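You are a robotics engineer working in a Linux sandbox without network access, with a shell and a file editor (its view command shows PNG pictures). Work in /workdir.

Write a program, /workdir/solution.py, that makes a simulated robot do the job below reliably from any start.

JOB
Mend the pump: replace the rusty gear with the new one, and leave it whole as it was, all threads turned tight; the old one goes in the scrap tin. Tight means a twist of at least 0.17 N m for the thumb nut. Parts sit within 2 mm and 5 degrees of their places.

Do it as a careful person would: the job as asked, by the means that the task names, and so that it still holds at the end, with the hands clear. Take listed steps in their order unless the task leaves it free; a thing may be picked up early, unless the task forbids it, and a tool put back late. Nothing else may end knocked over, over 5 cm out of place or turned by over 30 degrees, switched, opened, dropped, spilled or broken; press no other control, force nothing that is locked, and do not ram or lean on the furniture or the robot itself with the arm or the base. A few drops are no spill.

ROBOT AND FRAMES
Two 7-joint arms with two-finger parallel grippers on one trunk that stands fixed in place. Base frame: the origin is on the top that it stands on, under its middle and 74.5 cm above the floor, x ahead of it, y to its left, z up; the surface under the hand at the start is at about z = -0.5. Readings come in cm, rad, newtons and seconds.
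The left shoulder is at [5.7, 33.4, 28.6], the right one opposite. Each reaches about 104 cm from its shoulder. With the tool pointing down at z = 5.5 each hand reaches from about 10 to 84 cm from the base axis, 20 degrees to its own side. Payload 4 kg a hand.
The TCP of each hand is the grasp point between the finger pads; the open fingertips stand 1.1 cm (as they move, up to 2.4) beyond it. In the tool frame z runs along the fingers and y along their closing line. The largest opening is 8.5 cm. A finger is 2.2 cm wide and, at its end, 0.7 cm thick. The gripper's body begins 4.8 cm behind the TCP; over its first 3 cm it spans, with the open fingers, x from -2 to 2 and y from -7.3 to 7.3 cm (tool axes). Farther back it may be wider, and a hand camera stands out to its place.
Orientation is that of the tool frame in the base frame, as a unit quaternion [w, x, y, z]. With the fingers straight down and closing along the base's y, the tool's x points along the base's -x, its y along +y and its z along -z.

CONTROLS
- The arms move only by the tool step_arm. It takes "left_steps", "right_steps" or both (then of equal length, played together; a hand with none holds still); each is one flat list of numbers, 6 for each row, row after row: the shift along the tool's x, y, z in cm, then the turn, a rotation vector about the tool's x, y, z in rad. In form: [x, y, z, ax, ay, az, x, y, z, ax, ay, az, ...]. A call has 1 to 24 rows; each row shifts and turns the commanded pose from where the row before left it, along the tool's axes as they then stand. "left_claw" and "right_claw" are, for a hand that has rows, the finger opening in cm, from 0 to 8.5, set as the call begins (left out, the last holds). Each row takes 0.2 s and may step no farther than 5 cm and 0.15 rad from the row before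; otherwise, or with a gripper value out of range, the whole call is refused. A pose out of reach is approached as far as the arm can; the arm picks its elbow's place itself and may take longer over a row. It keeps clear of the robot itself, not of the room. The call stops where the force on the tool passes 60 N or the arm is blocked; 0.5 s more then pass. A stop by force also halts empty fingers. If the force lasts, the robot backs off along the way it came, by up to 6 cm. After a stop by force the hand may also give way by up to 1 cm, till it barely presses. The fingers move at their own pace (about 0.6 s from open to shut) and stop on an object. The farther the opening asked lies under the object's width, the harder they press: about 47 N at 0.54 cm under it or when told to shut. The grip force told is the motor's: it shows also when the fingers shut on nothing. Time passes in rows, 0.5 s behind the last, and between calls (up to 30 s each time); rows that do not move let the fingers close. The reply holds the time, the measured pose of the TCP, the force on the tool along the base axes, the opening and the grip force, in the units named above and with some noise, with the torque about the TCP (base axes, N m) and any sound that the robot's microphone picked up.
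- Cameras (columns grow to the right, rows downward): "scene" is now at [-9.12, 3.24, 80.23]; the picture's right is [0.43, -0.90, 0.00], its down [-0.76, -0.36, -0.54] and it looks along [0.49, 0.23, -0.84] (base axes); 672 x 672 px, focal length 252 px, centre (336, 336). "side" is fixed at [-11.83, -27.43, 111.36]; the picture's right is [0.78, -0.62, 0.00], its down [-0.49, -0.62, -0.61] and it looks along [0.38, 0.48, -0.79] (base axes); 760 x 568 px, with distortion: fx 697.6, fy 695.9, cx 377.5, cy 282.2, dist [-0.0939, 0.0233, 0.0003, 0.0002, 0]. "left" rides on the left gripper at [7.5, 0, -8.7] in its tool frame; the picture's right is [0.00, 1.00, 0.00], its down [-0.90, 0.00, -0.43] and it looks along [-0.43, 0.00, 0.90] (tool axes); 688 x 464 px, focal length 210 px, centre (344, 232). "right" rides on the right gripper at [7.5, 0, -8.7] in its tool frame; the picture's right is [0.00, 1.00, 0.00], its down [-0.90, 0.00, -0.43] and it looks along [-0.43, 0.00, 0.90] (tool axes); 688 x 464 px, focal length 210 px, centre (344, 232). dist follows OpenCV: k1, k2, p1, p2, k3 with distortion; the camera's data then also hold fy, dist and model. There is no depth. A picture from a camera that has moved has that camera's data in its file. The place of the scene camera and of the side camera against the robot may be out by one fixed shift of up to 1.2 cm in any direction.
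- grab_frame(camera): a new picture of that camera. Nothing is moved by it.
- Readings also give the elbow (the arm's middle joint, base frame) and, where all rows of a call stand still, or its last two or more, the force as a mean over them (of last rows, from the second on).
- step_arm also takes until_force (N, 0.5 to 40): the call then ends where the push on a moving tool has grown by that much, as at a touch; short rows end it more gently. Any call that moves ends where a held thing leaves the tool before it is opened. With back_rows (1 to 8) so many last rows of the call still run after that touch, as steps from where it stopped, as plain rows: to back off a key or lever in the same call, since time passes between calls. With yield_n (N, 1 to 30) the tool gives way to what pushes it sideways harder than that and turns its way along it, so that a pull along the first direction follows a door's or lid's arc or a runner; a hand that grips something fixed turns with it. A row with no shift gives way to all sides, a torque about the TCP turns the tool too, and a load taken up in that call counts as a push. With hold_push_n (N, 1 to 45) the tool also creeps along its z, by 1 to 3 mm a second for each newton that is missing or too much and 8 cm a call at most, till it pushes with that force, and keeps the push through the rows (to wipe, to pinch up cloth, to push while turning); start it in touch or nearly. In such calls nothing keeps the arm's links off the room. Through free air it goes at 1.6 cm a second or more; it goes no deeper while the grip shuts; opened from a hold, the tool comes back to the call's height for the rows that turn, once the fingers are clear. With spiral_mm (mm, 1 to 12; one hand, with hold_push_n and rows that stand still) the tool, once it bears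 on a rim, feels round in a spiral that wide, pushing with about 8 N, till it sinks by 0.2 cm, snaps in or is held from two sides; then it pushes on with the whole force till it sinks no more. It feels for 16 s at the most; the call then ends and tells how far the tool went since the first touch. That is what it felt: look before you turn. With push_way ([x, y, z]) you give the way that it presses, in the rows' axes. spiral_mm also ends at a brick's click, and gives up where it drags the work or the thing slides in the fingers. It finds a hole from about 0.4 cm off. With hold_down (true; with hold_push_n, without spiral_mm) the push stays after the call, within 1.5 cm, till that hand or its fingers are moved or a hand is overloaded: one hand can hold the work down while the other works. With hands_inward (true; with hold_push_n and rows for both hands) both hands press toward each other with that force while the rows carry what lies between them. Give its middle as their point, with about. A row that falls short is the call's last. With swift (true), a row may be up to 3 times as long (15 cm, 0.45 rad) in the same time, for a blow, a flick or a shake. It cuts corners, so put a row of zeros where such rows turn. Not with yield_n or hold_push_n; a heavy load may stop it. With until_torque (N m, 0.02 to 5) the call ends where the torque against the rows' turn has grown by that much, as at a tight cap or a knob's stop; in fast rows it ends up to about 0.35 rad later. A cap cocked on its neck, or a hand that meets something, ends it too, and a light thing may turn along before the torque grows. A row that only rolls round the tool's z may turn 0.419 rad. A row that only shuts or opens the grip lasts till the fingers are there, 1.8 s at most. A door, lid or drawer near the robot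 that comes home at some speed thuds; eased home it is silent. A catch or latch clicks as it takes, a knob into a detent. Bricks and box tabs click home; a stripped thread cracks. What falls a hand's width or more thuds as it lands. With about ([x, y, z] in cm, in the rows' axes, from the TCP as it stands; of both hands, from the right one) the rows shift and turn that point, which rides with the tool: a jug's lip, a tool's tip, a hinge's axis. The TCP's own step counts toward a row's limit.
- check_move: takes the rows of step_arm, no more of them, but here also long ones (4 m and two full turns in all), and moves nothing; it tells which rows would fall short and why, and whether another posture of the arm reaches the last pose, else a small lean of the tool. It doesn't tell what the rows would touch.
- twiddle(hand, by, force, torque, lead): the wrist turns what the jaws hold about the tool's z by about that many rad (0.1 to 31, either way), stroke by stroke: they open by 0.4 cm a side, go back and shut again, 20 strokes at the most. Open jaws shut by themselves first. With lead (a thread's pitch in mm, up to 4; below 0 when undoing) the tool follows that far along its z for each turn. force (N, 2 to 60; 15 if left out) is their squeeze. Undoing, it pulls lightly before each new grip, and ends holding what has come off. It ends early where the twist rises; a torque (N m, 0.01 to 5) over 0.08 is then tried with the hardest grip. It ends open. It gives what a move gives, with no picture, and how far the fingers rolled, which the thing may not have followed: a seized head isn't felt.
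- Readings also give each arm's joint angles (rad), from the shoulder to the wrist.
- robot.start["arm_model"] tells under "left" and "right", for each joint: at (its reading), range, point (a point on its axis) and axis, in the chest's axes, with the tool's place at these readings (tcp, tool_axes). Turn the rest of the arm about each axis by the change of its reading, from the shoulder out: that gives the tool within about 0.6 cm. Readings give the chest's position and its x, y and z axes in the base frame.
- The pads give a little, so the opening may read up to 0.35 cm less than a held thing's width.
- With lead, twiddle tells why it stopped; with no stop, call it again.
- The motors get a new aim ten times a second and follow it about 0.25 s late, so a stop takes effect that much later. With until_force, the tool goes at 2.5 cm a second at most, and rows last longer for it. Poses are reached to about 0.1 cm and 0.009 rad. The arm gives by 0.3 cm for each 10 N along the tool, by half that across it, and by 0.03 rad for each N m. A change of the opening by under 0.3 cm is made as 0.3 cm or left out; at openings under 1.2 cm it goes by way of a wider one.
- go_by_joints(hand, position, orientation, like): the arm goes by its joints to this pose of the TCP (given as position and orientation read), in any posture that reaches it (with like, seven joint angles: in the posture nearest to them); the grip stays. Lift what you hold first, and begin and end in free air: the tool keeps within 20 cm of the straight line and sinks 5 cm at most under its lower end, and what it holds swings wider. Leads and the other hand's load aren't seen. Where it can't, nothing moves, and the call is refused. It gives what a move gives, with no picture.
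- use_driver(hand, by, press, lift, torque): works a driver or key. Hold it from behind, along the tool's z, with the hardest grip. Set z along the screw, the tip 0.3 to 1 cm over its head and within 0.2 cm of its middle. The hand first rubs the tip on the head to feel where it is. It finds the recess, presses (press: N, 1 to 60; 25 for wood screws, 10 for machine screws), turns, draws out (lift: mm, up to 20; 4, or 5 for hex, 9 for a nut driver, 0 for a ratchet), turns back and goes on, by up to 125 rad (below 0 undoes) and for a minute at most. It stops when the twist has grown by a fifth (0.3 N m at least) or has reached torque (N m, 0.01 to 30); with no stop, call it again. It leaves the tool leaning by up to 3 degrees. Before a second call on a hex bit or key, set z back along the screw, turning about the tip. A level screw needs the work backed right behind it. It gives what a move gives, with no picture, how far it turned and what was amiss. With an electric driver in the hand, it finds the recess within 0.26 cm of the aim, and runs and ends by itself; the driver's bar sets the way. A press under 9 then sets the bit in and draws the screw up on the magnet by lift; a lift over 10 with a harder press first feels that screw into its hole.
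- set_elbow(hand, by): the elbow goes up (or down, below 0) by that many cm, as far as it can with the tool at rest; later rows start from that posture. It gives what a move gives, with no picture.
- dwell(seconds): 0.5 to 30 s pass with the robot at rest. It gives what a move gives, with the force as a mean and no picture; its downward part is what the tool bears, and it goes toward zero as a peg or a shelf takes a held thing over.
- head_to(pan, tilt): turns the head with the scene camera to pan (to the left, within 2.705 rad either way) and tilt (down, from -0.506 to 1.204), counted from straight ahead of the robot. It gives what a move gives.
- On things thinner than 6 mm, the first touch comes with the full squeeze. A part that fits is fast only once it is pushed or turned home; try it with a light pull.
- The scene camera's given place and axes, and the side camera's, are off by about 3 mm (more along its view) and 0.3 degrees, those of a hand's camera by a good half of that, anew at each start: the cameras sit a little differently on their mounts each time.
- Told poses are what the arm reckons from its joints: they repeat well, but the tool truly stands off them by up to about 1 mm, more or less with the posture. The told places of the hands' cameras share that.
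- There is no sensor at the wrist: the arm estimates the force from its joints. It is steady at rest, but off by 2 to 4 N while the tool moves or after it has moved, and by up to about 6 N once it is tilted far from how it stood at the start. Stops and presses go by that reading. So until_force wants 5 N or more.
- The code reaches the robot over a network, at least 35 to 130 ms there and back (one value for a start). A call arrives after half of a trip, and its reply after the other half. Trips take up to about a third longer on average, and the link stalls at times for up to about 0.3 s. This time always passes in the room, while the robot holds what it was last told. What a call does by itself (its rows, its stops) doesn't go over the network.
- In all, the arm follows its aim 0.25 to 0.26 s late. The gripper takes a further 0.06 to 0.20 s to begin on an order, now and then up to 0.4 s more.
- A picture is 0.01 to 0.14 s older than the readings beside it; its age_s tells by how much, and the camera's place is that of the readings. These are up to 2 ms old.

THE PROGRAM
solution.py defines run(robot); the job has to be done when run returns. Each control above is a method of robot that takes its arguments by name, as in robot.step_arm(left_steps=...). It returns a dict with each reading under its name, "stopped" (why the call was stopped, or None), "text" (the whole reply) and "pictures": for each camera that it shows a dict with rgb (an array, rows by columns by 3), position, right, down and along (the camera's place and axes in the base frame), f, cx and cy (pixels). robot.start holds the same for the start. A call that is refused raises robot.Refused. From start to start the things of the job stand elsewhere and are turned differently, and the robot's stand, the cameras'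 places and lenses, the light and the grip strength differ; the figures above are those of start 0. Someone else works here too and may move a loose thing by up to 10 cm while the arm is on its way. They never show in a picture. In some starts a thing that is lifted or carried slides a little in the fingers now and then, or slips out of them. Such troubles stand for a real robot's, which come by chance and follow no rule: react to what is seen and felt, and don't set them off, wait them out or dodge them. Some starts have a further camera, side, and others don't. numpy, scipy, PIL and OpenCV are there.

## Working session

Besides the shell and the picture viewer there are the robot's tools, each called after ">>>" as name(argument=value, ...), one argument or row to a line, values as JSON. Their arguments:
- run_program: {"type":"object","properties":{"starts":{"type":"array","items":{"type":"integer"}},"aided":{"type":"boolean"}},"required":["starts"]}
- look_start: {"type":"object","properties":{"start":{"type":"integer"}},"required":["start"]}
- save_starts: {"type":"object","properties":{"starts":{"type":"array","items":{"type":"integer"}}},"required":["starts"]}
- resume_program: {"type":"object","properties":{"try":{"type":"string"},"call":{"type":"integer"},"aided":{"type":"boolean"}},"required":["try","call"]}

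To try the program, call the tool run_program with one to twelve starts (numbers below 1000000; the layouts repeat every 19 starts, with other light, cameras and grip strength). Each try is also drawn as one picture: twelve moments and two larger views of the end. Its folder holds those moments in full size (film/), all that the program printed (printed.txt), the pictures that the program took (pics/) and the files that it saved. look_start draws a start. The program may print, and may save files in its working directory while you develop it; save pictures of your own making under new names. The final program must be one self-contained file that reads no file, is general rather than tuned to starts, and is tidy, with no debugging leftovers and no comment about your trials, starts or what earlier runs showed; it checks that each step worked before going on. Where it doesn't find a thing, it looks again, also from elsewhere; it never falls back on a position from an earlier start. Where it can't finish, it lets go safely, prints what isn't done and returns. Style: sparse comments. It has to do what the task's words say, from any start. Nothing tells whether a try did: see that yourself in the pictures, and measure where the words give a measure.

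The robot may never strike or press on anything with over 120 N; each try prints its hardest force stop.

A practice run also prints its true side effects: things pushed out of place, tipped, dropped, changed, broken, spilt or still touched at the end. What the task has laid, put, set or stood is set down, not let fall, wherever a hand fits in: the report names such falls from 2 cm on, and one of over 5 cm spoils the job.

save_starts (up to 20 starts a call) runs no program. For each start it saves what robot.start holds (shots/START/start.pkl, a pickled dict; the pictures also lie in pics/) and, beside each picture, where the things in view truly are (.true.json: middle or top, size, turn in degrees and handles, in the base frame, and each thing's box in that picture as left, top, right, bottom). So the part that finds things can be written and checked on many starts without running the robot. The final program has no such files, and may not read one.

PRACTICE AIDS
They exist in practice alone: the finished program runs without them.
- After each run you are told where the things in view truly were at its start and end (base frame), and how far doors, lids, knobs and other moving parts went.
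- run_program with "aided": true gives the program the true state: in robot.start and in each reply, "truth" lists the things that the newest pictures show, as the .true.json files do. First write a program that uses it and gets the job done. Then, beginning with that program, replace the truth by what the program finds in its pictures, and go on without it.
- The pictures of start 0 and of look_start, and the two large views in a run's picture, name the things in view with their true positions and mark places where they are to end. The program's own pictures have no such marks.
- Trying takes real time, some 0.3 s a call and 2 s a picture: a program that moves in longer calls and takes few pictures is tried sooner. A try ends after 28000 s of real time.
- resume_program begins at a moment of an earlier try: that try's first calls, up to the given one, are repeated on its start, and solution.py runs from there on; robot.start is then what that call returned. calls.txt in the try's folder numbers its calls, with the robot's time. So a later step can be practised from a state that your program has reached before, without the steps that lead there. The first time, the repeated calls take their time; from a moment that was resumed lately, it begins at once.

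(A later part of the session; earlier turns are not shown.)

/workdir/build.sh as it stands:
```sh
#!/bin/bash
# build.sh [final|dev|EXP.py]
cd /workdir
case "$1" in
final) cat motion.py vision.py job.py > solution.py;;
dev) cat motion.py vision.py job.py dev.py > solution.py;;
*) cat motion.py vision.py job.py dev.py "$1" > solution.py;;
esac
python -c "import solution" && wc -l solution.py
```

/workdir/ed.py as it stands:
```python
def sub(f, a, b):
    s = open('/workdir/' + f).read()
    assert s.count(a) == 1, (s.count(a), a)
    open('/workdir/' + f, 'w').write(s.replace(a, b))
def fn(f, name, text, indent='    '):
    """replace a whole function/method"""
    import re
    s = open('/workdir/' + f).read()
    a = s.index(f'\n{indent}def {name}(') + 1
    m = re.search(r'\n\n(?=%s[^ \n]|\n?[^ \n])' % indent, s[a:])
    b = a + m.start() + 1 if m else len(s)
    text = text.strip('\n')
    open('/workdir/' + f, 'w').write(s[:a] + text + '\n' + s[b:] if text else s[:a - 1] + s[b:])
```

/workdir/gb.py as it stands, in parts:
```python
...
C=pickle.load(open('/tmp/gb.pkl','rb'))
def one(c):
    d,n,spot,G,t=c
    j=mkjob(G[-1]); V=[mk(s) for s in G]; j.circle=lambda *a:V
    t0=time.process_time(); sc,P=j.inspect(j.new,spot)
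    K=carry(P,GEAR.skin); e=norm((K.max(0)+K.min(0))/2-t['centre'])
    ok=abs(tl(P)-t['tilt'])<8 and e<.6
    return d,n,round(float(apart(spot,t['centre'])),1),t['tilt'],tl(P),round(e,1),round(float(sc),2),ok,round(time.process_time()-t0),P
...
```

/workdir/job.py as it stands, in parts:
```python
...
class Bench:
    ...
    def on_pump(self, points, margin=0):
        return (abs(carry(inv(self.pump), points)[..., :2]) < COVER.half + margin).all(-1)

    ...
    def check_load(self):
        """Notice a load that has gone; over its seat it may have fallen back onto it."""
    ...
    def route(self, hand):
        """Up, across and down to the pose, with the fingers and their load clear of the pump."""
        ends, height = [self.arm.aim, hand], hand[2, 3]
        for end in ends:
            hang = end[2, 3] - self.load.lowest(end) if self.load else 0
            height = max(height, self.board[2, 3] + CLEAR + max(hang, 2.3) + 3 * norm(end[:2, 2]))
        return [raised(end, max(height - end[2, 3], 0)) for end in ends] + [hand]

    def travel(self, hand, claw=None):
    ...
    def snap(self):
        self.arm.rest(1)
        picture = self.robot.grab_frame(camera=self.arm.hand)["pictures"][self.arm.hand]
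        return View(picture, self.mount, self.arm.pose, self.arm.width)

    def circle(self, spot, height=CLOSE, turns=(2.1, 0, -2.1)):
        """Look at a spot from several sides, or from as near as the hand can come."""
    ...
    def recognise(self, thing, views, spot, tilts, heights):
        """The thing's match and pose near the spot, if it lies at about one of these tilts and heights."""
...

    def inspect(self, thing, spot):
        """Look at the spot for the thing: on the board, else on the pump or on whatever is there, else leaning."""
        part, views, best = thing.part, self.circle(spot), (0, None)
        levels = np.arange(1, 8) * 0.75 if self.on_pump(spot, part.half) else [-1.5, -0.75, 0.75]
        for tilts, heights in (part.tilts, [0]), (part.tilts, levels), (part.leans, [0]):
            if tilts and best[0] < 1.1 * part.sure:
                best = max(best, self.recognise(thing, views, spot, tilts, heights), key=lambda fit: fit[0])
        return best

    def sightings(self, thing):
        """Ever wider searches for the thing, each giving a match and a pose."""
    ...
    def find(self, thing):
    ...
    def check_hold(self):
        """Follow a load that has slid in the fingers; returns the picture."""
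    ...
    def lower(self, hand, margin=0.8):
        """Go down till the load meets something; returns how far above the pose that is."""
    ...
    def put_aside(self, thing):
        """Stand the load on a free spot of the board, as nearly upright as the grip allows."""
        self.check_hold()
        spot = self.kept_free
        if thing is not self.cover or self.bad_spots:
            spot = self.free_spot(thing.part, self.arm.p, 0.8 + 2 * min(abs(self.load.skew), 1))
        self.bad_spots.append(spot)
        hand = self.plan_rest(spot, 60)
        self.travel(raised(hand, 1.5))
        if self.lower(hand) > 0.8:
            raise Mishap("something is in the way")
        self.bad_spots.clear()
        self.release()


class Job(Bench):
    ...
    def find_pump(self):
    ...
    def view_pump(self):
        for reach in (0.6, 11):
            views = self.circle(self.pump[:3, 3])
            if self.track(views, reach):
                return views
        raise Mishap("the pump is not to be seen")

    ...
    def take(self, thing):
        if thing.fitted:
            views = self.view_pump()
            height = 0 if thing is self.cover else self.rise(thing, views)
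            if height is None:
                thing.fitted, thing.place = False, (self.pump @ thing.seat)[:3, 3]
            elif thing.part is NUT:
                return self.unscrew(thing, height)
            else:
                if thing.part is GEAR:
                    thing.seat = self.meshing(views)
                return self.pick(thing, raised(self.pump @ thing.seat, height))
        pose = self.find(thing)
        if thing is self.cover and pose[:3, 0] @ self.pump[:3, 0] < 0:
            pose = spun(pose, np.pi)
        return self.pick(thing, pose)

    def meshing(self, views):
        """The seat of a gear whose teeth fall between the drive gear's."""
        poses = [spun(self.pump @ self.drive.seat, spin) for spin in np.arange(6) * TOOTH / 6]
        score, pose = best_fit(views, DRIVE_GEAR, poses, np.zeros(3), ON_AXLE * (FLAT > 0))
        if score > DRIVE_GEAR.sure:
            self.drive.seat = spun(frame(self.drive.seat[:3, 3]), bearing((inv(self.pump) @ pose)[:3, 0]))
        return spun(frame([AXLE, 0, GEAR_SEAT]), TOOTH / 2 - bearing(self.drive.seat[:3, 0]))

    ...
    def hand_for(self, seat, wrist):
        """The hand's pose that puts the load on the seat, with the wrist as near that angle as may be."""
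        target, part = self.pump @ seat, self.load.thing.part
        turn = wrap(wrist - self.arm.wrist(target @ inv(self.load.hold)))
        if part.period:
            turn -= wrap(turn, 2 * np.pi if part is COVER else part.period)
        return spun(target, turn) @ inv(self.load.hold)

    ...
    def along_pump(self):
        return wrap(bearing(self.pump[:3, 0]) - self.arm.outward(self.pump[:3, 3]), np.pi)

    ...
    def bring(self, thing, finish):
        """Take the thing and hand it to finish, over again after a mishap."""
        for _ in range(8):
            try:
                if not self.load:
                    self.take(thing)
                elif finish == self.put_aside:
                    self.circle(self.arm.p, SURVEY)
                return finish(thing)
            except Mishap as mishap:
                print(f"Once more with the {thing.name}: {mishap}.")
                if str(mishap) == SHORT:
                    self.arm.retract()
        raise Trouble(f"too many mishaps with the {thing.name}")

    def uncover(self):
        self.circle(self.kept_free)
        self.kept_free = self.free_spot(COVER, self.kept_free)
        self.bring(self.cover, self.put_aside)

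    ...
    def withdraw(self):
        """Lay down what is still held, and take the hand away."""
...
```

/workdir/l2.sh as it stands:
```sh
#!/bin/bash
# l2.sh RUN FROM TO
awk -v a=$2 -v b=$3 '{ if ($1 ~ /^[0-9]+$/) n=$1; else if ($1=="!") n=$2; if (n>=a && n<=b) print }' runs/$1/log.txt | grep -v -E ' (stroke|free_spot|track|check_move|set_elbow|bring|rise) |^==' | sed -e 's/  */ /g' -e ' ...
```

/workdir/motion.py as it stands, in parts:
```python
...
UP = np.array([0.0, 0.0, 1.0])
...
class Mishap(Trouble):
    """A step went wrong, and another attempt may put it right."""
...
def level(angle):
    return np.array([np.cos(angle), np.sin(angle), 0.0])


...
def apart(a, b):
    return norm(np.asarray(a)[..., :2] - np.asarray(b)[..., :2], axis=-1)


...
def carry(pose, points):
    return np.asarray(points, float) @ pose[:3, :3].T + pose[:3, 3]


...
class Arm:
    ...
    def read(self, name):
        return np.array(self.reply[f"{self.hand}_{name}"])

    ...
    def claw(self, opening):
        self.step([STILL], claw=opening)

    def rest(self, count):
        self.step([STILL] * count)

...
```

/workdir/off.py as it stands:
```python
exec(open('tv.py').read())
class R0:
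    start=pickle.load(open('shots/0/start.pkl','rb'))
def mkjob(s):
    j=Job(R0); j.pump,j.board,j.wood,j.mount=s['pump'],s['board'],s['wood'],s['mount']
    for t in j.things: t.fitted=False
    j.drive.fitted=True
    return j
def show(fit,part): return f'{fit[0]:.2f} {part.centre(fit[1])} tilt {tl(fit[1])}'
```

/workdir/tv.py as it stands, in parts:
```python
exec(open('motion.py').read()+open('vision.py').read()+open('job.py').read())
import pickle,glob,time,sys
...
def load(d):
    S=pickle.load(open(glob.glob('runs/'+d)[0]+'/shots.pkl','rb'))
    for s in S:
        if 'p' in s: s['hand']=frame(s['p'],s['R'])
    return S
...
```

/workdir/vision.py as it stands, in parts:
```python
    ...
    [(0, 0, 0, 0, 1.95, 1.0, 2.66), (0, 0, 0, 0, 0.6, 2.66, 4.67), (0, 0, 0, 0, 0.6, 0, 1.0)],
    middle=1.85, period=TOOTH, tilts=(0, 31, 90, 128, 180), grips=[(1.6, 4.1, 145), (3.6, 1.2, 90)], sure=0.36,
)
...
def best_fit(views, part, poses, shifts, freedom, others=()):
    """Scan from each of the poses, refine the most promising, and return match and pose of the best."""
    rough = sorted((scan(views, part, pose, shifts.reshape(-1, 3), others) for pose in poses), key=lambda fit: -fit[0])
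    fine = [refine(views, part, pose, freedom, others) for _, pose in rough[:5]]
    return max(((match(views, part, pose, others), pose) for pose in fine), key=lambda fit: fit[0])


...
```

```bash
cd /workdir && cat /tmp/bash_jobs.1000/e487e6803e34/std*; ./l2.sh 023_start4 808 892; python - <<'E'
import sys; sys.argv=['x']
exec(open('/workdir/tv.py').read())
for r in ('023_start4','023_start8'):
    S=load(r); p0=None
    for s in S:
        t=[t for t in s['truth'] if t['name']=='drive gear']
        if t:
            if p0 is None or norm(p0-t[0]['centre'])>.3: p0=np.array(t[0]['centre']); print(r,s['call'],t[0]['centre'],t[0]['tilt'],s['by'])
E
```

```text
2
RESULT dropped new gear at [ 2.79 1.57 13.01] [(array([2.4, 0.3, 3.7]), 73)]
 true [([42.7, -16.8, 4.8], 76.0, 73)]
840 recognise -> [0.33 <[ 43.8 -16.58 3.79] yaw -94.4 tilt 97.7>] 
840 recognise -> [0.56 <[ 40.33 -16.66 4.05] yaw 93.8 tilt 73.9>] 
840 find -> <[ 40.33 -16.66 4.05] yaw 93.8 tilt 73.9> 
 true [([42.7, -16.8, 4.8], 76.0, 73)]
841 choose -> [<[ 44.8 -16.93 7.11] yaw -3.4 tilt 166.1> 1.20] 
856 take_up -> None hold <[-3.61 0. 4.04] yaw -102.9 tilt 120.0> slid False
 true [([42.6, -16.6, 4.8], 84.0, 71)]
858 check_hold [] -> V hold <[-3.09 0.05 4.83] yaw -109.4 tilt 133.5> slid True
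859 choose -> [<[ 50.92 -35.71 6.71] yaw -75.0 tilt 133.5> 1.20] 
 ! 862 heard: thud | row 7: the held thing left the tool
new gear: the new gear slipped out.
877 recognise -> [0.62 <[ 50.68 -36.02 1.07] yaw 13.5 tilt 0.0>] 
877 find -> <[ 50.68 -36.02 1.07] yaw 13.5 tilt 0.0> 
 true [([50.7, -36.0, 3.5], -17.0, 0)]
878 choose -> [<[ 50.68 -36.02 6.47] yaw 118.6 tilt 180.0> 1.20] 
891 take_up -> None hold <[ 0. -0. 5.4] yaw 105.1 tilt 180.0> slid False
 true [([50.7, -36.0, 3.5], -17.0, 1)]
RESULT held [-0.05 0.01 2.9 ] 1
023_start4 13 [39.2, -14.5, 4.8] 0 ['find_pump', '<genexpr>', 'spot_pump']
023_start4 808 [39.1, -14.5, 8.6] 0 ['experiment', 'bring', 'upright']
023_start4 817 [47.0, -2.4, 2.4] 103 ['run', 'experiment', 'drop']
023_start4 945 [47.0, -2.4, 6.2] 103 ['upright', 'put_aside', 'check_hold']
023_start4 960 [57.8, -14.1, 4.1] 31 ['sightings', 'inspect', 'circle']
023_start4 1051 [57.7, -14.1, 7.9] 31 ['experiment', 'bring', 'upright']
023_start4 1058 [50.9, -23.2, 2.8] 112 ['run', 'experiment', 'drop']
023_start4 1097 [50.9, -23.1, 6.5] 112 ['insert', 'put_aside', 'check_hold']
023_start4 1108 [55.5, -41.2, 4.1] 30 ['sightings', 'inspect', 'circle']
023_start4 1161 [42.0, -16.7, 9.3] 2 ['withdraw', 'put_aside', 'check_hold']
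023_start8 14 [34.1, 8.8, 4.6] 0 ['find_pump', '<genexpr>', 'spot_pump']
023_start8 1126 [34.3, 8.7, 8.4] 1 ['upright', 'put_aside', 'check_hold']
023_start8 1139 [33.0, 26.8, 3.9] 31 ['sightings', 'inspect', 'circle']
023_start8 1219 [33.3, 27.6, 3.9] 31 ['sightings', 'inspect', 'circle']
023_start8 1243 [33.3, 27.7, 7.7] 31 ['upright', 'put_aside', 'check_hold']
023_start8 1257 [21.5, 10.0, 4.1] 0 ['sightings', 'inspect', 'circle']
```

```bash
cd /workdir && python - <<'E'
from ed import *
sub('gb.py', "e=norm((K.max(0)+K.min(0))/2-t['centre'])", "e=min(norm((K.max(0)+K.min(0))/2-t['centre']),norm(carry(P,2.35*UP)-t['centre']))")
sub('gb.py', "def one(c):", "C=[c for c in C if apart(c[2],c[4]['centre'])<3.25]\ndef one(c):")
E
time timeout 570 python gb.py go
```

```text
multiprocessing.pool.RemoteTraceback: 
"""
Traceback (most recent call last):
  File "/workdir/gb.py", line 28, in one
    K=carry(P,GEAR.skin); e=min(norm((K.max(0)+K.min(0))/2-t['centre']),norm(carry(P,2.35*UP)-t['centre']))
  File "<string>", line 74, in carry
TypeError: 'NoneType' object is not subscriptable
"""

The above exception was the direct cause of the following exception:

Traceback (most recent call last):
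  File "/workdir/gb.py", line 32, in <module>
    with mp.Pool(os.cpu_count()) as p: R=p.map(one,C,1)
                                         ~~~~~^^^^^^^^^
TypeError: 'NoneType' object is not subscriptable

real	9m19.490s
user	18m15.092s
sys	0m1.581s
```

```bash
cd /workdir && python - <<'E'
from ed import *
sub('gb.py', "    K=carry(P", "    if P is None: P=np.eye(4)\n    K=carry(P")
E
time timeout 900 python gb.py go
```

```text
ok [(0, 0.62), (0, 0.63), (0, 0.58), (0, 0.69), (0, 0.64), (0, 0.64), (0, 0.65), (13, 0.68), (16, 0.55), (21, 0.56), (24, 0.66), (25, 0.59), (29, 0.54), (32, 0.65), (36, 0.5), (37, 0.58), (37, 0.48), (38, 0.53), (38, 0.59), (40, 0.55), (50, 0.52), (54, 0.49), (56, 0.49), (56, 0.43), (57, 0.48), (63, 0.43), (63, 0.51), (63, 0.56), (65, 0.53), (66, 0.47), (67, 0.52), (72, 0.55), (76, 0.55), (76, 0.47), (78, 0.54), (79, 0.54), (80, 0.57), (80, 0.55), (84, 0.45), (88, 0.51), (90, 0.5), (90, 0.6)]
1 875 0.9 88 86.8 0.7 0.42 False 3
2 807 0.3 63 89.3 1.9 0.29 False 27
2 864 0.5 63 31.1 2.0 0.25 False 27
5 794 2.4 56 81.8 2.6 0.3 False 28
5 957 0.8 79 79.0 0.6 0.39 False 30
5 1087 3.2 88 89.1 1.7 0.36 False 30
5 1109 1.9 88 85.9 0.9 0.44 False 3
8 788 0.2 54 96.8 2.1 0.28 False 25
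8 799 2.0 54 40.4 2.4 0.25 False 24
8 810 2.7 54 66.7 0.6 0.28 False 26
8 844 1.0 54 32.8 2.1 0.23 False 26
8 926 1.3 54 99.7 2.4 0.3 False 27
9 634 0.3 27 160.0 1.3 0.41 False 3
57 18.70175438596491
real	9m7.351s
user	17m52.259s
sys	0m1.538s
```

```bash
cd /workdir && python - <<'E'
from ed import *
fn('job.py', 'inspect', '''
    def inspect(self, thing, spot):
        """Look at the spot for the thing: on the board or the pump, else on whatever is there, else leaning."""
        part, views, best = thing.part, self.circle(spot), (0, None)
        levels = 0.75 * np.arange(8 if self.on_pump(spot, part.half) else 1)
        for tilts, heights in (part.tilts, levels), (part.tilts, [-1.5, -0.75, 0.75]), (part.leans, [0]):
            if tilts and best[0] < 1.1 * part.sure:
                best = max(best, self.recognise(thing, views, spot, tilts, heights), key=lambda fit: fit[0])
        return best
''')
sub('vision.py', "tilts=(0, 31, 90, 128, 180)", "tilts=(0, 31, 60, 90, 128, 180)")
sub('vision.py', "rough[:5]", "rough[:8]")
E
./l2.sh 023_start1 637 842 110; echo; ./l2.sh 023_start4 608 720 110
```

```text
RESULT dropped new gear at [ 1.59 0.26 13.02] [(array([ 1.8, -0.2, 3.9]), 24)]
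 true [([32.8, 14.2, 5.1], 112.0, 24)]
670 recognise -> [0.53 <[32.52 13.98 6.47] yaw -9.9 tilt 160.6>] 
670 find -> <[32.52 13.98 6.47] yaw -9.9 tilt 160.6> 
 true [([32.8, 14.2, 5.1], 112.0, 24)]
671 choose -> [<[33.59 14.99 7.3 ] yaw 42.4 tilt 153.3> 4.10] 
 ! 683 row 7: touch
new gear: the hand met something.
697 recognise -> [0.52 <[32.53 13.99 6.44] yaw -10.2 tilt 161.3>] 
697 find -> <[32.53 13.99 6.44] yaw -10.2 tilt 161.3> 
 true [([32.8, 14.2, 5.1], 112.0, 24)]
698 choose -> [<[34.09 13.74 7.61] yaw -4.7 tilt 141.5> 4.10] 
new gear: the fingers missed the new gear.
726 recognise -> [0.55 <[32.91 14.19 6.23] yaw -4.7 tilt 180.0>] 
726 find -> <[32.91 14.19 6.23] yaw -4.7 tilt 180.0> 
 true [([32.9, 14.2, 4.9], 116.0, 13)]
727 choose -> [<[32.54 15.16 7.04] yaw 111.1 tilt 145.0> 4.10] 
new gear: the fingers missed the new gear.
751 recognise -> [0.57 <[32.6 14.09 6.29] yaw -9.7 tilt 168.8>] 
751 find -> <[32.6 14.09 6.29] yaw -9.7 tilt 168.8> 
 true [([32.8, 14.2, 4.9], 111.0, 13)]
752 choose -> [<[32.76 15.16 7.5 ] yaw 79.8 tilt 149.2> 4.10] 
new gear: the fingers missed the new gear.
779 recognise -> [0.57 <[32.86 14.26 6.3 ] yaw -9.3 tilt 180.0>] 
779 find -> <[32.86 14.26 6.3 ] yaw -9.3 tilt 180.0> 
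 true [([32.8, 14.3, 4.9], 110.0, 9)]
780 choose -> [<[33.33 13.34 7.04] yaw -62.9 tilt 145.0> 4.10] 
 ! 787 row 8: touch
new gear: the hand met something.
800 recognise -> [0.57 <[32.85 14.25 6.36] yaw -9.8 tilt 180.0>] 
800 find -> <[32.85 14.25 6.36] yaw -9.8 tilt 180.0> 
 true [([32.8, 14.3, 4.9], 110.0, 9)]
801 choose -> [<[33.65 13.59 7.04] yaw -39.5 tilt 145.0> 4.10] 
 ! 812 row 10: touch
new gear: the hand met something.
825 recognise -> [0.59 <[33.53 14.42 2.48] yaw -70.9 tilt 14.6>] 
825 find -> <[33.53 14.42 2.48] yaw -70.9 tilt 14.6> 
 true [([32.8, 14.3, 4.9], 110.0, 9)]
826 choose -> [<[32.2 14.16 7.7 ] yaw 11.0 tilt 165.4> 1.20] 
841 take_up -> None hold <[-0. -0. 5.4] yaw 81.6 tilt 180.0> slid False
 true [([32.8, 14.3, 4.9], 110.0, 10)]
RESULT held [-0.12 0.02 2.91] 10

RESULT dropped new gear at [ 1.99 0.26 13.07] [(array([ 1.8, -0.1, 4. ]), 25)]
 true [([42.0, -16.8, 5.1], -14.0, 25)]
627 meshing [[V V V]] -> <[1.8 0. 0.5] yaw 13.3 tilt 0.0> 
628 choose -> [<[ 42.06 -16.69 7.3 ] yaw 146.5 tilt 180.0> 1.20] 
 ! 635 row 7: touch
new gear: the hand met something.
 true [([42.0, -16.9, 5.1], -14.0, 27)]
648 meshing [[V V V]] -> <[1.8 0. 0.5] yaw 12.8 tilt 0.0> 
649 choose -> [<[ 42.04 -16.7 7.22] yaw -83.8 tilt 180.0> 1.20] 
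 ! 656 row 10: touch
 ! 657 row 2: the held thing left the tool
new gear: the hand met something.
 true [([42.0, -16.9, 5.1], -4.0, 28)]
669 meshing [[V V V]] -> <[1.8 0. 0.5] yaw -8.8 tilt 0.0> 
670 choose -> [<[ 42.05 -16.7 7.16] yaw 99.1 tilt 180.0> 1.20] 
 ! 676 row 10: touch
new gear: the hand met something.
 true [([42.0, -16.9, 5.2], -5.0, 32)]
700 recognise -> [0.36 <[ 41.92 -17.1 5.85] yaw 0.4 tilt 171.1>] 
700 recognise -> [0.65 <[ 42.28 -15.83 3.12] yaw -4.6 tilt 30.1>] 
700 find -> <[ 42.28 -15.83 3.12] yaw -4.6 tilt 30.1> 
 true [([42.0, -16.9, 5.2], -5.0, 32)]
701 choose -> [<[ 41.59 -18.22 8.03] yaw 73.9 tilt 159.9> 1.20] 
713 take_up -> None hold <[0.65 0. 5.47] yaw 77.0 tilt 170.0> slid False
 true [([42.0, -16.9, 5.2], -5.0, 32)]
715 check_hold [] -> V hold <[0.65 0. 5.47] yaw 77.0 tilt 170.0> slid False
716 choose -> [<[ 40.12 -28.51 6.62] yaw 60.0 tilt 170.0> 1.20] 
 ! 720 row 11: touch
720 lower -> -0.00 d [-0.06 0. ] z 5.49 F [1.2 1.9 0.3] Tz 0.09 w 1.16 j [-0.23 0.38 0.45]
new gear: regrip.
```

```bash
cd /workdir && python - <<'E'
from ed import *
sub('job.py', '''            if height is None:
                thing.fitted, thing.place''', '''            if height is None or (thing is self.new and height > 0.25):
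                thing.fitted, thing.place''')
sub('job.py', "        if self.lower(hand) > 0.8:\n", "        if self.lower(hand) > 0.8 and len(self.bad_spots) < 2:\n")
sub('job.py', "        for _ in range(8):\n            try:", "        for _ in range(12):\n            try:")
import re,glob
for f in sorted(glob.glob('runs/023*/log.txt')):
    L=[l for l in open(f) if ' set_elbow' not in l and ' check_move' not in l]
    for i,l in enumerate(L):
        if ' find ' in l: fi=re.search(r'tilt ([\d.]+)',l)[1]; tr=L[i+1].strip()[-5:-2]
        if ' choose ' in l: w=l.strip()[-5:-1]
        if ' take_up ' in l and 'tilt 180.0' not in l:
            nx=[m for m in L[i+1:i+14] if m.startswith(('Once','RESULT'))]
            print(f[14:-8],l.split()[0],'seen',fi,'true',tr,'w',w,re.sub(' +',' ',re.search(r'<(.*\])',l)[1]),re.search(r'tilt ([\d.]+)',l)[1],'slid' if 'True' in L[i+2] else '',nx[0].split(':')[-1].strip()[-14:] if nx else '')
E
```

```text
0 194 seen 71.7 true , 0 w 2.40 [-2.08 -0. 3. ] 120.0  
0 714 seen 89.4 true  90 w 4.10 [-2.12 0. 2.57] 110.0  regrip.
0 753 seen 29.7 true  31 w 1.20 [1.97 0. 5.22] 150.0  regrip.
0 935 seen 79.5 true  80 w 1.20 [-3.68 0.17 4.22] 115.0  regrip.
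0 1061 seen 89.9 true  90 w 4.10 [-2.2 -0. 2.39] 105.0  is in the way.
0 1170 seen 28.5 true  30 w 1.20 [-2.3 0. 5.08] 145.0   a fresh grip.
0 1263 seen 127.6 true 127 w 4.10 [-2.13 -0.07 1.35] 75.0   a fresh grip.
1 910 seen 86.6 true  88 w 1.20 [-3.42 -0. 4.34] 120.0  regrip.
1 1104 seen 81.1 true  80 w 4.10 [-2.15 0. 2.8 ] 105.0  is in the way.
1 1232 seen 127.0 true 127 w 4.10 [-2.29 0. 1.6 ] 85.0  regrip.
1 1270 seen 29.9 true  31 w 1.20 [ 1.65 -0. 5.33] 155.0  regrip.
13 644 seen 27.4 true  29 w 1.20 [-0.65 -0. 5.47] 170.0  regrip.
13 764 seen 34.2 true  36 w 1.20 [-2.3 -0. 5.08] 145.0  regrip.
2 625 seen 29.6 true  31 w 1.20 [-0.32 0. 5.45] 175.0  regrip.
2 736 seen 18.8 true  21 w 1.20 [-0.65 0. 5.47] 170.0  regrip.
205 840 seen 131.6 true  50 w 4.10 [-1.53 -0.21 1.41] 45.0  regrip.
205 883 seen 89.8 true  90 w 4.10 [-1.91 0. 2.9 ] 120.0  regrip.
3 703 seen 66.1 true  66 w 4.10 [-1.24 0. 3.9 ] 135.0  regrip.
3 842 seen 76.2 true  76 w 4.10 [-1.57 0. 3.59] 125.0  regrip.
3 928 seen 126.2 true 125 w 4.10 [-2.3 0. 1.8] 90.0   a fresh grip.
4 713 seen 30.1 true  32 w 1.20 [0.65 0. 5.47] 170.0  regrip.
4 856 seen 73.9 true  73 w 1.20 [-3.61 0. 4.04] 120.0 slid r slipped out.
4 943 seen 99.7 true 121 w 1.20 [-4.28 0. 2.17] 95.0  regrip.
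4 1095 seen 112.3 true 121 w 4.10 [-2.2 0. 2.39] 105.0  r slipped out.
5 715 seen 35.8 true  37 w 1.20 [-1.65 0. 5.33] 155.0  regrip.
5 831 seen 124.9 true  56 w 4.10 [0.81 0.34 3.46] 110.0 slid regrip.
5 884 seen 89.8 true  90 w 4.10 [1.15 0. 3.44] 145.0  r slipped out.
5 975 seen 98.6 true  79 w 4.10 [-1.8 -0. 3.55] 100.0 slid regrip.
5 1017 seen 89.9 true  90 w 4.10 [ 1.15 -0. 3.44] 145.0  regrip.
5 1161 seen 79.1 true  80 w 1.20 [-3.83 0. 3.63] 115.0  regrip.
8 717 seen 35.3 true  37 w 1.20 [ 1.31 -0. 5.41] 160.0  regrip.
8 1124 seen 67.4 true  67 w 1.20 [-3.17 0. 4.46] 130.0 slid regrip.
8 1241 seen 29.3 true  30 w 1.20 [-3.64 0. 3.9 ] 120.0  regrip.
8 1452 seen 30.1 true  32 w 1.20 [ 1.31 -0. 5.41] 160.0  regrip.
9 738 seen 113.5 true  65 w 4.10 [0.74 0. 3.68] 125.0  is in the way.
```

```bash
cd /workdir && cat > exp_pocket.py <<'E'
def experiment(robot):
    robot._n, robot._t = 4500, time.time() + 6000
    x = [t for t in robot.truth if t['name'] == 'pump body'][0]['centre'][0]
    job = Job(robot); job.find_pump(); job.find(job.tin)
    rng = np.random.default_rng(int(abs(job.pump[0, 3]) * 1000))
    def upright(thing):
        job.check_hold()
        if abs(job.load.skew) > 0.06 or job.load.slid:
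            job.put_aside(thing); raise Mishap('regrip')
        t = min([t for t in robot.truth if thing.name in t['name']], key=lambda t: norm(t['centre'] - job.arm.p))
        print('RESULT held', carry(inv(job.arm.pose), t['centre']), t['tilt'])
    def drop(thing, r, at=None):
        job.bring(thing, upright)
        hand = job.route(job.hand_for(thing.seat, job.along_pump()))[1]
        if at is not None: hand[:2, 3] = at[:2]
        hand[:3, 3] += r * level(rng.uniform(0, 7))
        try: job.travel(hand)
        except Mishap as e: return print('drop', e)
        job.arm.claw(job.load.width + 1); job.arm.claw(0); job.arm.rest(10); job.snap()
        print('RESULT dropped', thing.name, 'at', carry(inv(job.board), job.arm.p), [(carry(inv(job.board), t['centre']).round(1), t['tilt']) for t in robot.truth if thing.name in t['name'] and min(norm(carry(job.pump @ n.seat, 1.3 * UP) - t['centre']) for n in job.nuts) > .4])
        try: job.check_load()
        except Mishap: pass
    try:
        if min(abs(x - np.array([28.7, 32.7, 38.7, 31.4]))) < 0.06:
            nut = job.nuts[rng.integers(4)]
            for r, at in (0.1, None), (0.8, None), (2, None), (2.5, job.pump[:3, 3]), (4, job.pump[:3, 3]), (3, None), (0.4, None), (1.3, None):
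                drop(nut, r, at)
            job.bring(nut, job.fit_nut)
        else:
            for n in job.nuts: job.bring(n, job.put_aside)
            job.uncover()
            drop(job.old, rng.uniform(0, 1.5)); drop(job.old, 2.5, job.pump[:3, 3]); drop(job.old, rng.uniform(0, 4), job.tin.place)
            job.bring(job.old, job.scrap); print('RESULT scrapped')
            job.old.seat, job.new.seat = None, job.meshing(job.view_pump())
            for r in (rng.uniform(0, .6), rng.uniform(0.5, 1.5), rng.uniform(1, 3)): drop(job.new, r)
            job.bring(job.new, job.fit_gear)
        print('RESULT fitted')
    except Trouble as e: print('RESULT FAIL', e)
    job.withdraw()
    print('done')
E
./build.sh exp_pocket.py
sed -i 's/^C=\[c for c in C if apart.*/C=[c for c in C if (c[0],c[1]) in [("1",875),("2",807),("8",788),("9",634),("5",1109),("8",844)]]/' gb.py; time timeout 500 python gb.py go
```

```text
1458 solution.py
ok [(27, 0.65), (54, 0.4), (54, 0.39), (63, 0.51), (88, 0.49), (88, 0.53)]
6 40.0
real	2m11.224s
user	4m0.932s
sys	0m0.287s
```

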